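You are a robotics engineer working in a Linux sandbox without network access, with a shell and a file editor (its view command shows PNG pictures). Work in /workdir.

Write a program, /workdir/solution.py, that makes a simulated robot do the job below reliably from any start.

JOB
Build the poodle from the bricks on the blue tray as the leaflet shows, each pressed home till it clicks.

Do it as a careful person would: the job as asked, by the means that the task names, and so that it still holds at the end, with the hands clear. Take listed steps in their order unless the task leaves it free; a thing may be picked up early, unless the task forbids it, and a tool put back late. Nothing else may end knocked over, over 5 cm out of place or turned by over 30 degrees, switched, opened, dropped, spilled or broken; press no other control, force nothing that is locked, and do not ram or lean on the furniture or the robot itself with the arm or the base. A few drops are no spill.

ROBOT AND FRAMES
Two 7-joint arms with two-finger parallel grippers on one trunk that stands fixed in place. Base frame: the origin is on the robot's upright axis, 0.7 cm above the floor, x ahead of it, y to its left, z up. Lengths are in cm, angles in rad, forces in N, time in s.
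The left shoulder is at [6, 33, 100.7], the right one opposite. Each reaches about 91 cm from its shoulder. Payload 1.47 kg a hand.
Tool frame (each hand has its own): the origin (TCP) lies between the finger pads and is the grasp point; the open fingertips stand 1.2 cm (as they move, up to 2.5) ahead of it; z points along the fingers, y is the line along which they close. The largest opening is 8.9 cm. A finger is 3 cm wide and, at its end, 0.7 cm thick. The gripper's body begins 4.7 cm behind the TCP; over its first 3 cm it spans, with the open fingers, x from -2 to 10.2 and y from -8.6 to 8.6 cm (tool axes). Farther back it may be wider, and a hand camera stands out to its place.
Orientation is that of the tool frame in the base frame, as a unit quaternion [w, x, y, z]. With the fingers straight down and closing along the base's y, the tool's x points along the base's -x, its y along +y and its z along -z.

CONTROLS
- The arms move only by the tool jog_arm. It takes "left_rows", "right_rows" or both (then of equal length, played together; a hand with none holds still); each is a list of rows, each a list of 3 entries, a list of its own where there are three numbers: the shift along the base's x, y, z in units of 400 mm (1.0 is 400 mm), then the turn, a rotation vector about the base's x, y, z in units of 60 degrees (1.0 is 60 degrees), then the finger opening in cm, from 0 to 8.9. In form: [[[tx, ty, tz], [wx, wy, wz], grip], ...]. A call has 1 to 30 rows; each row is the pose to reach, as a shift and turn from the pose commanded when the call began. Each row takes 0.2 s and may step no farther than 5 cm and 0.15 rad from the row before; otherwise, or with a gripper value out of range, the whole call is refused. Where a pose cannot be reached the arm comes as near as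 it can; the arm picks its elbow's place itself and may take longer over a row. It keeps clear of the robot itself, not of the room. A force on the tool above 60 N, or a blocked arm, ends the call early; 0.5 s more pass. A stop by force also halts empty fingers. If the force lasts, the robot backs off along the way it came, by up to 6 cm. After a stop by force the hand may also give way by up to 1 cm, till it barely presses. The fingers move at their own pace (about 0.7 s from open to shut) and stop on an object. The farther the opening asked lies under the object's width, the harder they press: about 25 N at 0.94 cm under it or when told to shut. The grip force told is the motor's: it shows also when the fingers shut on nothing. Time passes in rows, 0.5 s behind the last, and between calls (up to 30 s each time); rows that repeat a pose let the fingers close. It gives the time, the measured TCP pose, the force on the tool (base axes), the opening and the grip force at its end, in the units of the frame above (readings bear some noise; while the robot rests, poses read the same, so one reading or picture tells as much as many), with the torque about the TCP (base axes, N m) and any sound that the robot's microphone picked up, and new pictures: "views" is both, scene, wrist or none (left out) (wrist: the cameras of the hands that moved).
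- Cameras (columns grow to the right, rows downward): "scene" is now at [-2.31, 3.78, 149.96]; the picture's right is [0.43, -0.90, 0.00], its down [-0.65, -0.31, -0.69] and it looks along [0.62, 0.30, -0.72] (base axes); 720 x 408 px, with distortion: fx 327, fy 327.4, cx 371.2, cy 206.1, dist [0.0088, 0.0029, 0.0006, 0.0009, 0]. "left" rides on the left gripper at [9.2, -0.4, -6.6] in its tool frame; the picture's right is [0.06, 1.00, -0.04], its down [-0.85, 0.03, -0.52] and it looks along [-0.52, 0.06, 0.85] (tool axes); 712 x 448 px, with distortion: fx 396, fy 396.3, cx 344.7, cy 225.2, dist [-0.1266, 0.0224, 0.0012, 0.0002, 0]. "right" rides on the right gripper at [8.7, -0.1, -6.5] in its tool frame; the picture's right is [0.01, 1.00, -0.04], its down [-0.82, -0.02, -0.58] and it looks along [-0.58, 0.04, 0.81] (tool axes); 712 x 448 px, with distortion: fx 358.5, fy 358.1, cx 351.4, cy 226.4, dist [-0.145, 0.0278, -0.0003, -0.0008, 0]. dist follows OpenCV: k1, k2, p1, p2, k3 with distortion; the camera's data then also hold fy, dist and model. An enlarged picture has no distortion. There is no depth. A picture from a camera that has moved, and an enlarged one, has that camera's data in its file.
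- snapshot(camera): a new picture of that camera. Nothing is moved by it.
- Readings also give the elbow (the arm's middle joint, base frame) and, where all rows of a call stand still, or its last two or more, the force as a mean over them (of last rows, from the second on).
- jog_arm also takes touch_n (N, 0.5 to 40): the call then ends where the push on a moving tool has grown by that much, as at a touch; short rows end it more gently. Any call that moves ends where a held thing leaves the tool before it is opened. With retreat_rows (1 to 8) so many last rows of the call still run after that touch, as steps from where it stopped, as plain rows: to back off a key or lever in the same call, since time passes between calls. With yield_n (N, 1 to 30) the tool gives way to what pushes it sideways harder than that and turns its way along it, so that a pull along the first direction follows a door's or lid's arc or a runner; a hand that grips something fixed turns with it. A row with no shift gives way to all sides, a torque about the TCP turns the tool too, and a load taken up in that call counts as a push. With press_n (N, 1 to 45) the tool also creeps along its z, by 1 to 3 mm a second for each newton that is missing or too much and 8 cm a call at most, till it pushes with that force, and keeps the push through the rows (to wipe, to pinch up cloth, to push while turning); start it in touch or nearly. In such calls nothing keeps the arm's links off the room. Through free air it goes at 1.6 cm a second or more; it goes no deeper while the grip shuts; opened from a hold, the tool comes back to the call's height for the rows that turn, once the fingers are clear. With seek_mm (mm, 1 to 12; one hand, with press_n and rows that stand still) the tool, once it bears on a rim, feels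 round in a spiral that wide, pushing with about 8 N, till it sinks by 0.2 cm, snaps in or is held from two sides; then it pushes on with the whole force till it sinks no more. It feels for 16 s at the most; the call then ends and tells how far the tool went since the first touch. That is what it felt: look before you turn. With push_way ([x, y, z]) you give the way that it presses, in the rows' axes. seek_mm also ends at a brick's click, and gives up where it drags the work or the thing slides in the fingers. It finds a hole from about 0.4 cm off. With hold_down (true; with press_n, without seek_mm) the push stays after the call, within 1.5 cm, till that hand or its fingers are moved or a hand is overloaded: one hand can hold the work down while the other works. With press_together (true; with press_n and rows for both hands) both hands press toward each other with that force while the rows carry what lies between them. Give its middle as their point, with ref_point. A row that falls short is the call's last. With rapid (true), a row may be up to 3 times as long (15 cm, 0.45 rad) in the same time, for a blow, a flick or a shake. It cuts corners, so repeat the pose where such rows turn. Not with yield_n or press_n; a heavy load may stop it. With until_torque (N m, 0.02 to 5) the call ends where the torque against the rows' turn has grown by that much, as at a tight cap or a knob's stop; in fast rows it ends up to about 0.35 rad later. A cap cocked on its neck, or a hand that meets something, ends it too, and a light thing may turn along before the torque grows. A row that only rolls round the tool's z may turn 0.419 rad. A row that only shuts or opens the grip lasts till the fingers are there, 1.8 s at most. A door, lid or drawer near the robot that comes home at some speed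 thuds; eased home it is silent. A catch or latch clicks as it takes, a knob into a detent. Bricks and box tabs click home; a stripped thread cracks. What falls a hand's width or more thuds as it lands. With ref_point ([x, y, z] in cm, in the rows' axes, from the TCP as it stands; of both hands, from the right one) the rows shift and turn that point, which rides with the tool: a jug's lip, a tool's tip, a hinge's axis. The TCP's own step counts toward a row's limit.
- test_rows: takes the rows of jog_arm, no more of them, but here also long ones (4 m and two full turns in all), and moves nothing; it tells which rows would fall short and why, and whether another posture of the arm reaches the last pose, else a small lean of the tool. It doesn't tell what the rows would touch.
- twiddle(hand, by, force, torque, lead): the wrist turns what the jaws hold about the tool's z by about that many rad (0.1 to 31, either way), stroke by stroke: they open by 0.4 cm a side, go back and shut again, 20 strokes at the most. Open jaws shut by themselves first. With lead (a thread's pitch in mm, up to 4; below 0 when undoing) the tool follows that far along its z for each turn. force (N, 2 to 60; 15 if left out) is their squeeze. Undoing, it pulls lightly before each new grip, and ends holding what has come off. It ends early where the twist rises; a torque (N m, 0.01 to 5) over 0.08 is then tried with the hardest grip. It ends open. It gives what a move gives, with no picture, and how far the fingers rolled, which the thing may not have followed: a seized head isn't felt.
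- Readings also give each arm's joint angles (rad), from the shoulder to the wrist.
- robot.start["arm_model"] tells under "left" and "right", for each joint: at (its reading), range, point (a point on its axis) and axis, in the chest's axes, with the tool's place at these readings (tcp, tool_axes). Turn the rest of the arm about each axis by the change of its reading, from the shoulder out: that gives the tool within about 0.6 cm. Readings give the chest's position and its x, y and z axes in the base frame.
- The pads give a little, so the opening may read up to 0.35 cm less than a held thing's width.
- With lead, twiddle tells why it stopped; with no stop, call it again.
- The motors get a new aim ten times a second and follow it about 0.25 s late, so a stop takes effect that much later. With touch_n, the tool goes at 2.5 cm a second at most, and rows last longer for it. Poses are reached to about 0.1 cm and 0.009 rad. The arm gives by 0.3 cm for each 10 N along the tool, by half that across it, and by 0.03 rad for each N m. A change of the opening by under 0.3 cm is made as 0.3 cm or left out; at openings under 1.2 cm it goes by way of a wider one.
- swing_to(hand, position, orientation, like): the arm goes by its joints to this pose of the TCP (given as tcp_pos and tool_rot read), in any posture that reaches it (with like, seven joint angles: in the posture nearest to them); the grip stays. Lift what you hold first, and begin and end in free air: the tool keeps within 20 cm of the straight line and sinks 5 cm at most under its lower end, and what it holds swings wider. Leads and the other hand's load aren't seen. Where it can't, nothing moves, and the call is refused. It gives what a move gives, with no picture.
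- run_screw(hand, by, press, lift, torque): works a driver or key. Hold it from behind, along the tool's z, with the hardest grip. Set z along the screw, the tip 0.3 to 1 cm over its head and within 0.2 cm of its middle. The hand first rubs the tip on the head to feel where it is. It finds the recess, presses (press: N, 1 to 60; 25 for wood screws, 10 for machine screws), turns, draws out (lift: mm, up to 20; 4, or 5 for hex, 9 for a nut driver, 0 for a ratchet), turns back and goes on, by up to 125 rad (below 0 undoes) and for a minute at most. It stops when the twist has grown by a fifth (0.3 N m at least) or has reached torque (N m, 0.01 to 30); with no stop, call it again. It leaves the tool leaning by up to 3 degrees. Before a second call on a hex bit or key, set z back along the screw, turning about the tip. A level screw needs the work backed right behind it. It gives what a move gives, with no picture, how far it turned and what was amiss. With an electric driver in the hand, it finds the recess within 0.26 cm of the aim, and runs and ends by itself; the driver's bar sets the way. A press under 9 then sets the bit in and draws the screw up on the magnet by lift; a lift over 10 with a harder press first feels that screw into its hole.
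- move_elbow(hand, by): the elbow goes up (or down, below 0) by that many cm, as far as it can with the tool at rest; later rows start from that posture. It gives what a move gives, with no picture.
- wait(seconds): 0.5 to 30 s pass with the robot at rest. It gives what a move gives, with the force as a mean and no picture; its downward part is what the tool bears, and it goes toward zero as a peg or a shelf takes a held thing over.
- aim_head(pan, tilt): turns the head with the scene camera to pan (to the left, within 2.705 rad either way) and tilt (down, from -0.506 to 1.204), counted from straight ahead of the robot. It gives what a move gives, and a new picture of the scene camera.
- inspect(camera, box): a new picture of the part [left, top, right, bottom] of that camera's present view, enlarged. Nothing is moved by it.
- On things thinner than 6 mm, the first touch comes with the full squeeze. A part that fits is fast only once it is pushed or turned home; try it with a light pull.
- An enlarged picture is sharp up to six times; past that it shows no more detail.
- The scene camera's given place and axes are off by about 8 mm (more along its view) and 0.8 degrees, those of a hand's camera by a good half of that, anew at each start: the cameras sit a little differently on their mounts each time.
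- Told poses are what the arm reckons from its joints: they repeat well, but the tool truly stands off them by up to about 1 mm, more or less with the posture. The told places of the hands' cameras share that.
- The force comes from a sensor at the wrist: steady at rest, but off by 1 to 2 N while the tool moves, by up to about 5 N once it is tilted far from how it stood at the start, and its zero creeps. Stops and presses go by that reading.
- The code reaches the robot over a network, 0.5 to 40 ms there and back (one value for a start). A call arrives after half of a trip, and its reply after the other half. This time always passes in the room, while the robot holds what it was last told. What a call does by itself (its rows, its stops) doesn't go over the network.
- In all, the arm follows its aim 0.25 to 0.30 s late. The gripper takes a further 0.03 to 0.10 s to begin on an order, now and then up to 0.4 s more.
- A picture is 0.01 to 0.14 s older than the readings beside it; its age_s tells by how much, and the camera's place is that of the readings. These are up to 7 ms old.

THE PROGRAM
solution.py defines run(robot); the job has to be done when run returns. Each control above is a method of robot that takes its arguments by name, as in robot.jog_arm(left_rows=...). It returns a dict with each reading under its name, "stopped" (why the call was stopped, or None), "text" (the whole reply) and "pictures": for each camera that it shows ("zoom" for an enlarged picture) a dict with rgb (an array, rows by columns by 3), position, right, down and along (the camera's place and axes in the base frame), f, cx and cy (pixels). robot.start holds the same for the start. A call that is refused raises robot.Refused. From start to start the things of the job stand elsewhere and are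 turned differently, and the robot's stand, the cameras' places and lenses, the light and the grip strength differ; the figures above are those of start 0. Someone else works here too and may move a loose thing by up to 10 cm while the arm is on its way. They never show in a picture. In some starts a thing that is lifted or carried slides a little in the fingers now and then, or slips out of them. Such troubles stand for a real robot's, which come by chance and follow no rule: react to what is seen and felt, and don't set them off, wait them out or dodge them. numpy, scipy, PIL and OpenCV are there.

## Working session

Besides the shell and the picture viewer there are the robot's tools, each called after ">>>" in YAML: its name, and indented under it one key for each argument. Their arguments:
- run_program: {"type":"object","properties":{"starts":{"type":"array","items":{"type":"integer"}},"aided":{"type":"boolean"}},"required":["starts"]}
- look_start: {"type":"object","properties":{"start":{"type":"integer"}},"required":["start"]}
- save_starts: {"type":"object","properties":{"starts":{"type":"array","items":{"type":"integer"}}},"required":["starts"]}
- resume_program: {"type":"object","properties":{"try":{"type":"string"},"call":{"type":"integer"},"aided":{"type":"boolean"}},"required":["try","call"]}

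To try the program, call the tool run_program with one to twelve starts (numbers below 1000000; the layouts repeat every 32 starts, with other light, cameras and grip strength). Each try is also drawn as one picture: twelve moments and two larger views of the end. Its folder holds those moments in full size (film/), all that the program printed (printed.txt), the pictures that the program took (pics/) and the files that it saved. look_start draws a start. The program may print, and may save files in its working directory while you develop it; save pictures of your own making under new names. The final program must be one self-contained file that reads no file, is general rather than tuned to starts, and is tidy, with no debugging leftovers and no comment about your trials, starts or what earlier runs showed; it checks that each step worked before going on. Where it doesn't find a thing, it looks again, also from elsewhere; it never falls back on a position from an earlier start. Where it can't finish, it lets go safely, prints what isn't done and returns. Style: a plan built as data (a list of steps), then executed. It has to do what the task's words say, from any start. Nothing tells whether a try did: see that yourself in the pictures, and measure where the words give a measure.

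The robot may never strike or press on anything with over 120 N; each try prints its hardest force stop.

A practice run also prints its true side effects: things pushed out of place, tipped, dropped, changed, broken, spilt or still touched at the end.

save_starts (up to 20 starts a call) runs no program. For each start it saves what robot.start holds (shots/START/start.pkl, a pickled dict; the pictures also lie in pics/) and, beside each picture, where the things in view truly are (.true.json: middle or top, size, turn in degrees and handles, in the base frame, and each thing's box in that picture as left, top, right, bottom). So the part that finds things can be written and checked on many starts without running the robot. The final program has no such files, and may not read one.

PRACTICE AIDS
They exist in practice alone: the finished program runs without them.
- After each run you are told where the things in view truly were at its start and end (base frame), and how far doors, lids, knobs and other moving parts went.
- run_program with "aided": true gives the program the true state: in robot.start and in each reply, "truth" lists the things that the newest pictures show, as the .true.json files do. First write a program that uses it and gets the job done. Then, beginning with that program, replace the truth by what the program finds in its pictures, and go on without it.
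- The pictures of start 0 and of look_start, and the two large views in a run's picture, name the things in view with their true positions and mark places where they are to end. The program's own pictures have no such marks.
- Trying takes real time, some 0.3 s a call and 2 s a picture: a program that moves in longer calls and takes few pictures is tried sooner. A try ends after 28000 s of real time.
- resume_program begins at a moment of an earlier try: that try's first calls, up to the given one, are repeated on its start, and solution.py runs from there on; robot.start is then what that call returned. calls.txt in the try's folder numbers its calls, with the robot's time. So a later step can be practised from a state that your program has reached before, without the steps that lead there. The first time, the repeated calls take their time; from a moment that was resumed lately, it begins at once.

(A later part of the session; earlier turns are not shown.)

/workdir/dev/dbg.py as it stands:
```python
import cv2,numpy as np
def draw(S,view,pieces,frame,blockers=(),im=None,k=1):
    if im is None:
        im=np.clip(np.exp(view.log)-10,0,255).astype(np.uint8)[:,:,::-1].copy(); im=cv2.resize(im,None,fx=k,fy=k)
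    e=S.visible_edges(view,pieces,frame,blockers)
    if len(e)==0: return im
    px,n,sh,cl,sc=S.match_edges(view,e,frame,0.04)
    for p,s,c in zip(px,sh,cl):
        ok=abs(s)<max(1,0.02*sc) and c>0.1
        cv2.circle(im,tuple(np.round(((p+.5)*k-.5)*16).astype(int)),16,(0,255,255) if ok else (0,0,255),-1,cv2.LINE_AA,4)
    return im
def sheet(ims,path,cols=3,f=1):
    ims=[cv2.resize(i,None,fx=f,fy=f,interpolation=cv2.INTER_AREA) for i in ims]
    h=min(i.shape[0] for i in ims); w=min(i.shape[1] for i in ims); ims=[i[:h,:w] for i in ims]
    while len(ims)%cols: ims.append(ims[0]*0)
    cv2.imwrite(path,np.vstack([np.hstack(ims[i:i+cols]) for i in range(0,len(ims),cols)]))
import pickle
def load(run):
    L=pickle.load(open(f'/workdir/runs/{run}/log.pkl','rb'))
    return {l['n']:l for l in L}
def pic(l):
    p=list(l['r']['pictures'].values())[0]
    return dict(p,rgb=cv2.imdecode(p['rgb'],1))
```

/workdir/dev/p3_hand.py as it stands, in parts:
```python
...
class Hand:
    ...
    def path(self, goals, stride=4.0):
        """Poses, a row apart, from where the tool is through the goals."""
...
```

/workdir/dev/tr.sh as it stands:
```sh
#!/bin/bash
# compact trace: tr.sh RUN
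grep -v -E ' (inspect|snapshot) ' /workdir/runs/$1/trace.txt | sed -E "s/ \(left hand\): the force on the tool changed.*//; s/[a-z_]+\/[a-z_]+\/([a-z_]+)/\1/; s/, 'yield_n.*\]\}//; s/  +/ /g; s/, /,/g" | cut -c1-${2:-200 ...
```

>>> run_program:
  starts: [0,3,1,17]

```text
start 0: the program ran to its end; ended at 47 s after 33 calls; force stops 0; side effects: none; picture: runs/011_start0/film.png
truly, at the start (base frame, cm): white round brick middle [55.6, 46.9, 90.9], turned -125.0 degrees; white round brick middle [48.9, 8.8, 90.9], turned -25.0 degrees; pink two-by-two brick middle [64.2, 14.4, 90.9], turned 15.0 degrees; pink two-by-two brick middle [55.4, 12.4, 90.9], turned -133.0 degrees; pink two-by-six brick middle [61.5, 25.1, 90.9], turned 175.0 degrees; white two-by-three brick middle [59.7, 38.6, 90.9], turned -109.0 degrees; white round brick middle [46.3, 45.5, 90.9], turned -29.0 degrees; teal two-by-two building plate middle [64.1, 8.8, 90.2], turned 148.0 degrees; pink two-by-three brick middle [62.8, 46.3, 90.9], turned -149.0 degrees; black one-by-two building tile middle [39.0, 45.8, 90.0], turned -59.0 degrees; white round brick middle [41.8, 8.0, 90.9], turned -72.0 degrees; green base plate middle [45.0, 25.8, 90.2], turned -85.0 degrees; blue play tray middle [53.0, 26.7, 89.9], turned -85.0 degrees; red ring middle [61.6, -10.2, 100.2], turned -43.0 degrees; orange ring middle [61.6, -10.2, 98.1], turned -43.0 degrees
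truly, at the end (base frame, cm): white round brick middle [57.8, 4.3, 90.9], turned -23.0 degrees; pink two-by-two brick middle [64.2, 14.4, 90.9], turned 15.0 degrees; pink two-by-two brick middle [55.4, 12.4, 90.9], turned -133.0 degrees; pink two-by-six brick middle [61.5, 25.1, 90.9], turned 175.0 degrees; teal two-by-two building plate middle [64.1, 8.8, 90.2], turned 148.0 degrees; white round brick middle [41.8, 8.0, 90.9], turned -72.0 degrees; top drawer middle [52.3, 9.3, 75.8], slid to 4.05 (shut 0.0, open 40.0); green base plate middle [45.0, 25.8, 90.2], turned -85.0 degrees; blue play tray middle [53.0, 26.7, 89.9], turned -85.0 degrees; green ring middle [61.6, -10.2, 93.8], turned -43.0 degrees; blue ring middle [61.6, -10.2, 91.7], turned -43.0 degrees; stacking rings middle [61.6, -10.2, 96.0], turned -43.0 degrees; yellow ring middle [61.6, -10.2, 95.9], turned -43.0 degrees; orange ring middle [61.6, -10.2, 98.1], turned -43.0 degrees; red ring middle [61.6, -10.2, 100.2], turned -43.0 degrees; brick poodle leaflet middle [81.8, 28.2, 102.6], turned -87.0 degrees
truly, parts that move: top drawer slides from 0 (shut) to 400 (open) mm: 40.5 at the start, 40.5 to 40.5 on the way, 40.5 at the end
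TROUBLE the fingers did not close on the piece

start 3: the program ran to its end; ended at 62 s after 36 calls; force stops 0; side effects: none; picture: runs/011_start3/film.png
truly, at the start (base frame, cm): white round brick middle [61.7, 34.6, 91.9], turned 13.0 degrees; white round brick middle [47.0, 1.2, 91.9], turned 65.0 degrees; pink two-by-two brick middle [61.1, 4.1, 91.9], turned -20.0 degrees; pink two-by-two brick middle [54.6, -1.7, 91.9], turned -61.0 degrees; pink two-by-six brick middle [64.4, 14.6, 91.9], turned 146.0 degrees; white two-by-three brick middle [67.6, 26.4, 91.9], turned 42.0 degrees; white round brick middle [56.2, 35.9, 91.9], turned 9.0 degrees; teal two-by-two building plate middle [63.5, -4.3, 91.3], turned 134.0 degrees; pink two-by-three brick middle [71.3, 33.3, 91.9], turned 122.0 degrees; black one-by-two building tile middle [47.8, 38.1, 91.1], turned -96.0 degrees; white round brick middle [40.8, 1.1, 91.9], turned 114.0 degrees; red ring middle [44.2, -18.5, 101.3], turned -159.0 degrees; orange ring middle [44.2, -18.5, 99.1], turned -159.0 degrees; green base plate middle [48.1, 17.1, 91.3], turned -102.0 degrees; yellow ring middle [44.2, -18.5, 97.0], turned -159.0 degrees; green ring middle [44.2, -18.5, 94.9], turned -159.0 degrees
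truly, at the end (base frame, cm): white round brick middle [61.7, 34.6, 91.9], turned 13.0 degrees; white round brick middle [55.9, 3.1, 91.9], turned 55.0 degrees; pink two-by-two brick middle [61.1, 4.1, 91.9], turned -20.0 degrees; pink two-by-two brick middle [54.6, -1.7, 91.9], turned -61.0 degrees; pink two-by-six brick middle [64.4, 14.6, 91.9], turned 146.0 degrees; white round brick middle [56.2, 35.9, 91.9], turned 9.0 degrees; teal two-by-two building plate middle [63.5, -4.3, 91.3], turned 134.0 degrees; white round brick middle [40.8, 1.1, 91.9], turned 114.0 degrees; green base plate middle [48.1, 17.1, 91.3], turned -102.0 degrees; oddments box middle [45.2, 5.2, 77.9], turned -102.0 degrees; top drawer middle [47.4, -0.1, 76.9], slid to 6.98 (shut 0.0, open 40.0); blue play tray middle [56.0, 15.7, 90.9], turned -102.0 degrees; green ring middle [44.2, -18.5, 94.9], turned -159.0 degrees; blue ring middle [44.2, -18.5, 92.7], turned -159.0 degrees; stacking rings middle [44.2, -18.5, 97.1], turned -159.0 degrees; yellow ring middle [44.2, -18.5, 97.0], turned -159.0 degrees
truly, parts that move: top drawer slides from 0 (shut) to 400 (open) mm: 69.8 at the start, 69.8 to 69.8 on the way, 69.8 at the end
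TROUBLE the fingers did not close on the piece

start 1: the program ran to its end; ended at 314 s after 247 calls; force stops 0; side effects: none; picture: runs/011_start1/film.png
truly, at the start (base frame, cm): white round brick middle [50.1, 55.9, 91.6], turned 138.0 degrees; white round brick middle [52.2, 14.2, 91.6], turned -10.0 degrees; pink two-by-two brick middle [62.3, 24.9, 91.6], turned -132.0 degrees; pink two-by-two brick middle [55.6, 19.4, 91.6], turned -28.0 degrees; pink two-by-six brick middle [63.4, 33.4, 91.6], turned -65.0 degrees; white two-by-three brick middle [59.0, 47.0, 91.6], turned 158.0 degrees; white round brick middle [41.4, 53.7, 91.6], turned 132.0 degrees; teal two-by-two building plate middle [64.2, 17.9, 91.0], turned 111.0 degrees; pink two-by-three brick middle [57.9, 52.8, 91.6], turned 153.0 degrees; black one-by-two building tile middle [35.5, 51.0, 90.8], turned -69.0 degrees; white round brick middle [45.1, 13.2, 91.6], turned 11.0 degrees; green base plate middle [44.6, 31.3, 91.0], turned -78.0 degrees; red ring middle [56.9, -2.9, 100.2], turned -100.0 degrees; orange ring middle [56.9, -2.9, 98.2], turned -100.0 degrees; yellow ring middle [56.9, -2.9, 96.2], turned -100.0 degrees; blue play tray middle [52.4, 33.1, 90.7], turned -78.0 degrees
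truly, at the end (base frame, cm): white round brick middle [43.6, 35.9, 98.0], turned -78.0 degrees; white round brick middle [44.8, 29.6, 92.3], turned 11.0 degrees; pink two-by-two brick middle [44.8, 29.6, 94.2], turned -78.0 degrees; pink two-by-two brick middle [43.6, 35.9, 94.2], turned 11.0 degrees; pink two-by-six brick middle [44.2, 32.8, 96.1], turned -79.0 degrees; white two-by-three brick middle [44.7, 30.4, 98.0], turned 102.0 degrees; white round brick middle [44.8, 29.6, 102.5], turned -79.0 degrees; teal two-by-two building plate middle [44.8, 29.6, 99.3], turned 101.0 degrees; pink two-by-three brick middle [45.0, 28.8, 100.6], turned 101.0 degrees; black one-by-two building tile middle [45.3, 27.3, 101.7], turned 11.0 degrees; white round brick middle [43.6, 35.9, 92.3], turned 11.0 degrees; green base plate middle [44.5, 31.2, 91.0], turned -79.0 degrees; blue play tray middle [52.4, 33.1, 90.7], turned -78.0 degrees; red ring middle [56.9, -2.9, 100.2], turned -100.0 degrees; orange ring middle [56.9, -2.9, 98.2], turned -100.0 degrees; yellow ring middle [56.9, -2.9, 96.2], turned -100.0 degrees
truly, parts that move: top drawer slides from 0 (shut) to 400 (open) mm: 0 at the start, 0 to 0 on the way, 0 at the end

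start 17: the program ran to its end; ended at 125 s after 98 calls; force stops 0; side effects: none; picture: runs/011_start17/film.png
truly, at the start (base frame, cm): white round brick middle [62.6, 30.8, 91.7], turned -11.0 degrees; white round brick middle [51.6, -5.0, 91.7], turned 59.0 degrees; pink two-by-two brick middle [57.9, -1.4, 91.7], turned -175.0 degrees; pink two-by-six brick middle [67.6, 7.9, 91.7], turned 30.0 degrees; white two-by-three brick middle [73.3, 29.9, 91.7], turned 37.0 degrees; white round brick middle [57.3, 30.9, 91.7], turned 98.0 degrees; teal two-by-two building plate middle [64.2, -8.6, 91.1], turned -33.0 degrees; pink two-by-three brick middle [68.9, 21.0, 91.7], turned -134.0 degrees; black one-by-two building tile middle [50.5, 34.6, 90.9], turned -83.0 degrees; white round brick middle [42.4, -2.0, 91.7], turned -98.0 degrees; toy box middle [59.3, -73.2, 105.1], turned -101.0 degrees; green base plate middle [50.6, 13.5, 91.1], turned -102.0 degrees; red ring middle [52.4, -21.5, 100.6], turned -96.0 degrees; orange ring middle [52.4, -21.5, 98.6], turned -96.0 degrees; yellow ring middle [52.4, -21.5, 96.5], turned -97.0 degrees; green ring middle [52.4, -21.5, 94.5], turned -97.0 degrees
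truly, at the end (base frame, cm): white round brick middle [62.6, 30.8, 91.7], turned -11.0 degrees; pink two-by-two brick middle [57.9, -1.4, 91.7], turned -175.0 degrees; pink two-by-six brick middle [67.6, 7.9, 91.7], turned 30.0 degrees; white two-by-three brick middle [73.3, 29.9, 91.7], turned 37.0 degrees; teal two-by-two building plate middle [64.2, -8.6, 91.1], turned -33.0 degrees; pink two-by-three brick middle [68.9, 21.0, 91.7], turned -134.0 degrees; toy box middle [59.3, -73.2, 105.1], turned -101.0 degrees; blue play tray middle [58.6, 12.1, 90.8], turned -101.0 degrees; brick poodle leaflet middle [88.0, 5.2, 103.4], turned -101.0 degrees; red ring middle [52.4, -21.5, 100.6], turned -96.0 degrees; orange ring middle [52.4, -21.5, 98.6], turned -96.0 degrees; yellow ring middle [52.4, -21.5, 96.5], turned -97.0 degrees; green ring middle [52.4, -21.5, 94.5], turned -97.0 degrees; blue ring middle [52.4, -21.5, 92.4], turned -97.0 degrees; stacking rings middle [52.4, -21.5, 96.6], turned -97.0 degrees
truly, parts that move: top drawer slides from 0 (shut) to 400 (open) mm: 77.7 at the start, 77.7 to 77.7 on the way, 77.7 at the end
TROUBLE no pink 2x2 brick stands on the tray
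```

```bash
cd /workdir; dev/tr.sh 011_start1 140 | grep -E '=====|grasp|# (touch|pressed|seated|rel|tray felt|elbow)|leant|short|press_n.: [1-4][0-9]' | sed 's/carry_out.press_home//; s/d=.0.0,0.0,0.0. g=0.0//' | cut -c1-120 | tail -62
```

```text
 # grasp [0.0,0.0,-3.26,0.0,0.0,0.0] cost 0.093 heading [-2.29,0.453] over -11.135
 # rel [-0.03,0.1,0.76,0.4,0.1,0.3]
 # touch [0.017,0.013,0.291]
98 125.1  {'press_n': 14  p [45.07,29.68,96.23] F [-0.3,0.2,10.2] w 3.15 ['heard: click']
 # pressed [0.117,0.033,-0.029] True
 # seated [0.02,0.0,0.01,-0.1,0.3,0.2] 0.962
 # ===== body
 # grasp [0.0,0.0,-3.26,0.0,0.0,0.0] cost 0.024 heading [-1.128,1.466] over -10.764
 # rel [0.03,-0.0,0.74,-0.1,0.0,-0.1]
 # touch [0.032,0.01,0.312]
115 143.4  {'press_n': 14  p [44.45,32.74,98.46] F [-0.9,-1.3,14.5] w 3.15 
116 145.1  {'press_n': 22  p [44.48,32.77,98.2] F [-2.7,-0.3,22.4] w 3.15 ['heard: click']
 # pressed [0.112,0.06,-0.018] True
 # seated [0.01,-0.0,0.0,0.3,-0.1,-0.0] 0.971
 # ===== tail
 # elbow -8.688 -0.682 [16.092,6.925,110.889]
 # grasp [0.0,-0.0,-3.26,-0.0,0.0,30.0] cost 1.291 heading [-4.394,-2.274] over -17.963
 # rel [-0.0,0.06,0.74,0.4,0.2,0.1]
 # touch [-0.037,-0.042,0.272]
138 175.7  {'press_n': 14  p [43.66,35.81,100.08] F [0.0,-0.4,14.9] w 3.15 ['heard: click']
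 # pressed [0.043,-0.002,-0.068] True
 # seated [0.02,-0.01,-0.02,0.0,-0.0,0.3] 0.941
 # ===== chest
 # grasp [0.0,0.0,-3.26,0.0,0.0,0.0] cost 0.645 heading [-0.373,1.97] over -13.198
 # elbow -1.13 7.898 [25.159,22.82,121.094]
 # rel [-0.02,-0.01,0.74,-0.1,0.2,-0.0]
 # touch [0.02,-0.01,0.317]
157 199.1  {'press_n': 14  p [44.81,30.38,100.03] F [-1.9,0.5,15.5] w 3.15 ['heard: click']
 # pressed [0.08,0.03,-0.023] True
 # seated [0.0,-0.0,0.01,0.2,-0.2,-0.1] 0.953
 # ===== collar
 # grasp [0.0,0.0,-2.56,0.0,0.0,0.0] cost 0.018 heading [-1.197,1.657] over -8.371
 # tray felt at -0.083
 # rel [0.04,0.13,0.74,0.2,0.1,0.1]
 # touch [0.028,0.006,0.258]
176 222.1  {'press_n': 14  p [44.93,29.57,101.4] F [-0.8,1.0,13.4] w 3.15 ['heard: click']
 # pressed [0.058,-0.024,-0.042] True
 # seated [-0.01,-0.0,0.04,-0.1,0.5,-0.1] 0.919
 # ===== head
 # grasp [0.0,0.0,-3.26,0.0,0.0,0.0] cost 0.109 heading [-0.457,1.778] over -12.475
 # rel [0.06,0.06,0.75,-0.2,0.6,0.2]
 # touch [-0.043,0.02,0.31]
196 244.9  {'press_n': 14  p [45.17,28.73,102.73] F [-2.7,0.1,14.7] w 3.15 ['heard: click']
 # pressed [0.117,0.04,-0.02] True
 # seated [0.01,0.0,0.02,-0.1,0.2,-0.0] 0.94
 # ===== topknot
 # elbow -4.715 -0.111 [14.188,7.577,113.82]
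 # grasp [0.0,0.0,-3.26,0.0,0.0,15.0] cost 1.271 heading [-4.241,-2.171] over -25.807
 # rel [0.03,-0.01,0.78,-0.2,0.2,-0.1]
 # touch [-0.005,-0.003,0.265]
219 277.5  {'press_n': 14  p [44.87,29.55,104.58] F [-1.9,0.8,13.7] w 3.15 ['heard: click']
 # pressed [0.015,0.037,-0.055] True
 # seated [0.02,-0.0,-0.01,-0.0,-0.3,-0.2] 0.928
 # ===== nose
 # grasp [0.0,0.0,-2.56,0.0,0.0,90.0] cost 0.14 heading [-2.769,-0.717] over -31.753
 # tray felt at -0.08
 # elbow -0.537 2.702 [5.78,21.716,128.237]
 # rel [0.03,-0.28,0.76,0.3,0.0,0.1]
 # touch [0.011,0.021,0.311]
241 306.6  {'press_n': 14  p [45.36,27.22,103.95] F [-0.3,-1.0,12.7] w 3.15 ['heard: click']
 # pressed [0.031,0.021,0.001] True
 # seated [0.02,-0.02,-0.02,-0.0,0.0,0.1] 0.723
```

View /workdir/runs/011_start1/film.png

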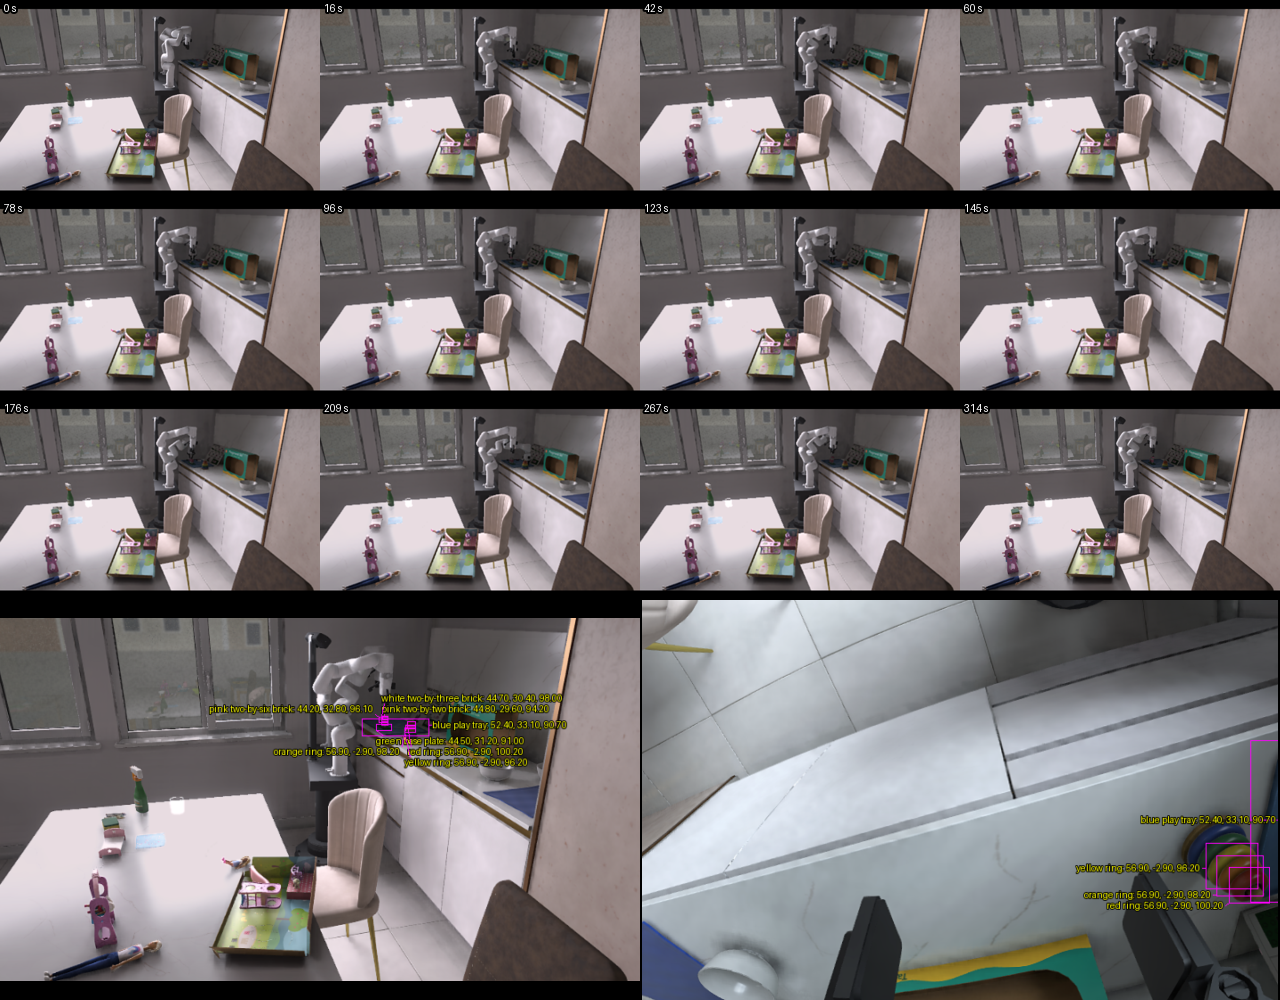

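```bash
cd /workdir && grep -E 'survey|=====' runs/011_start17/trace.txt | cut -c1-600 | sed 's/ brick//g'; dev/tr.sh 011_start3 150 | head -5
```

```text
19 33.6 survey/travel/mind_elbow move_elbow {'hand': 'left', 'by': 8.82}  p [50.85, 13.62, 97.01] F [-0.2, 0.0, -0.2] w 4.08 el [8, 15, 124] 
20 37.0 survey/travel   d=[-0.79, 8.86, 21.59] g=8.9 p [50.05, 22.5, 118.68] F [-0.5, -0.2, 0.2] w 8.88 el [13, 17, 125] 
21 None survey/scan/look inspect   
22 39.1 survey/travel   d=[-3.38, -16.94, -0.08] g=8.9 p [46.62, 5.51, 118.57] F [-0.5, 0.1, 0.4] w 8.88 el [11, 14, 123] 
23 None survey/scan/look inspect   
24 40.8 survey/travel/mind_elbow move_elbow {'hand': 'left', 'by': -5.04}  p [46.72, 5.56, 118.57] F [-0.5, -0.4, 0.4] w 8.88 el [15, 11, 118] 
25 42.5 survey/travel   d=[15.61, -3.13, 0.03] g=8.9 p [62.26, 2.46, 118.58] F [-0.3, -0.1, 0.5] w 8.88 el [22, 14, 118] 
26 None survey/scan/look inspect   
27 44.8 survey/travel   d=[3.45, 16.89, 0.02] g=8.9 p [65.73, 19.34, 118.66] F [-0.3, -0.3, 0.4] w 8.88 el [26, 19, 118] 
28 None survey/scan/look inspect   
   # survey [('pink 2x3', [68.9, 21.0, 90.6]), ('white 2x3', [73.3, 30.0, 90.6]), ('pink 2x6', [67.7, 7.9, 90.6]), ('pink 2x2', [65.2, 0.3, 90.6]), ('teal 2x2 plate', [64.2, -8.6, 90.6]), ('white round', [51.6, -5.0, 90.6]), ('white round', [42.5, -2.1, 90.6]), ('white round', [57.3, 30.9, 90.6]), ('white round', [62.6, 30.8, 90.6]), ('black 1x2 tile', [50.5, 34.6, 90.6])]
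   # ===== hind paw
   # ===== front paw
   # ===== hind leg
   # ===== front leg
90 118.2 select/survey/travel   d=[-1.3, 4.27, 17.28] g=8.9 p [50.07, 22.48, 118.68] F [0.0, -0.3, 0.2] w 8.88 el [16, 15, 122] 
91 None survey/scan/look inspect   
92 120.4 select/survey/travel   d=[-3.4, -16.92, -0.08] g=8.9 p [46.62, 5.5, 118.52] F [-0.3, -0.3, 0.2] w 8.88 el [13, 12, 121] 
93 None survey/scan/look inspect   
94 122.6 select/survey/travel   d=[15.71, -3.07, 0.08] g=8.9 p [62.45, 2.54, 118.6] F [-0.3, 0.0, 0.4] w 8.84 el [20, 15, 119] 
95 None survey/scan/look inspect   
96 124.9 select/survey/travel   d=[3.26, 16.81, 0.0] g=8.9 p [65.64, 19.25, 118.62] F [-0.2, -0.4, -0.1] w 8.88 el [24, 20, 120] 
97 None survey/scan/look inspect   
   # survey [('pink 2x3', [68.9, 21.0, 90.6]), ('white 2x3', [73.3, 30.0, 90.6]), ('pink 2x6', [67.6, 7.9, 90.6]), ('teal 2x2 plate', [64.2, -8.6, 90.6]), ('white round', [42.5, -2.1, 90.6]), ('white round', [62.7, 30.8, 90.6]), ('black 1x2 tile', [50.6, 34.6, 90.6])]
0 0.0 start p [30.22,24.9,118.73] F [0.0,0.0,0.0] w 8.88 
1 5.0 park_right_hand p [30.23,24.9,118.73] F [-0.1,0.3,-0.1] w 8.88 
2 9.9 park_right_hand p [30.22,24.9,118.73] F [0.0,0.2,0.2] w 8.88 
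3 11.0 park_right_hand p [30.22,24.89,118.73] F [-0.1,0.1,0.1] w 8.88 
4 17.5 tuck_in_elbow/take_posture swing_to {'hand': 'left','position': [30.22,24.9,118.73],'orientation': [0.0,0.04,1.0,-0.0],'like': [-1.15,-0.8,0.6,
```

```bash
cd /workdir && python3 - <<'EOF'
import sys; sys.path.insert(0,'/workdir/dev')
from dbg import *
M=load('011_start1'); ns=[n for n in M if M[n]['r']['pictures']]
N=load('011_start17')
sheet([pic(M[ns[-1]])['rgb'][:,:,::-1],pic(M[ns[-2]])['rgb'][:,:,::-1],pic(N[93])['rgb'][:,:,::-1],pic(N[95])['rgb'][:,:,::-1]],'dev/b.png',2,0.8)
EOF
```

```text
(no output)
```

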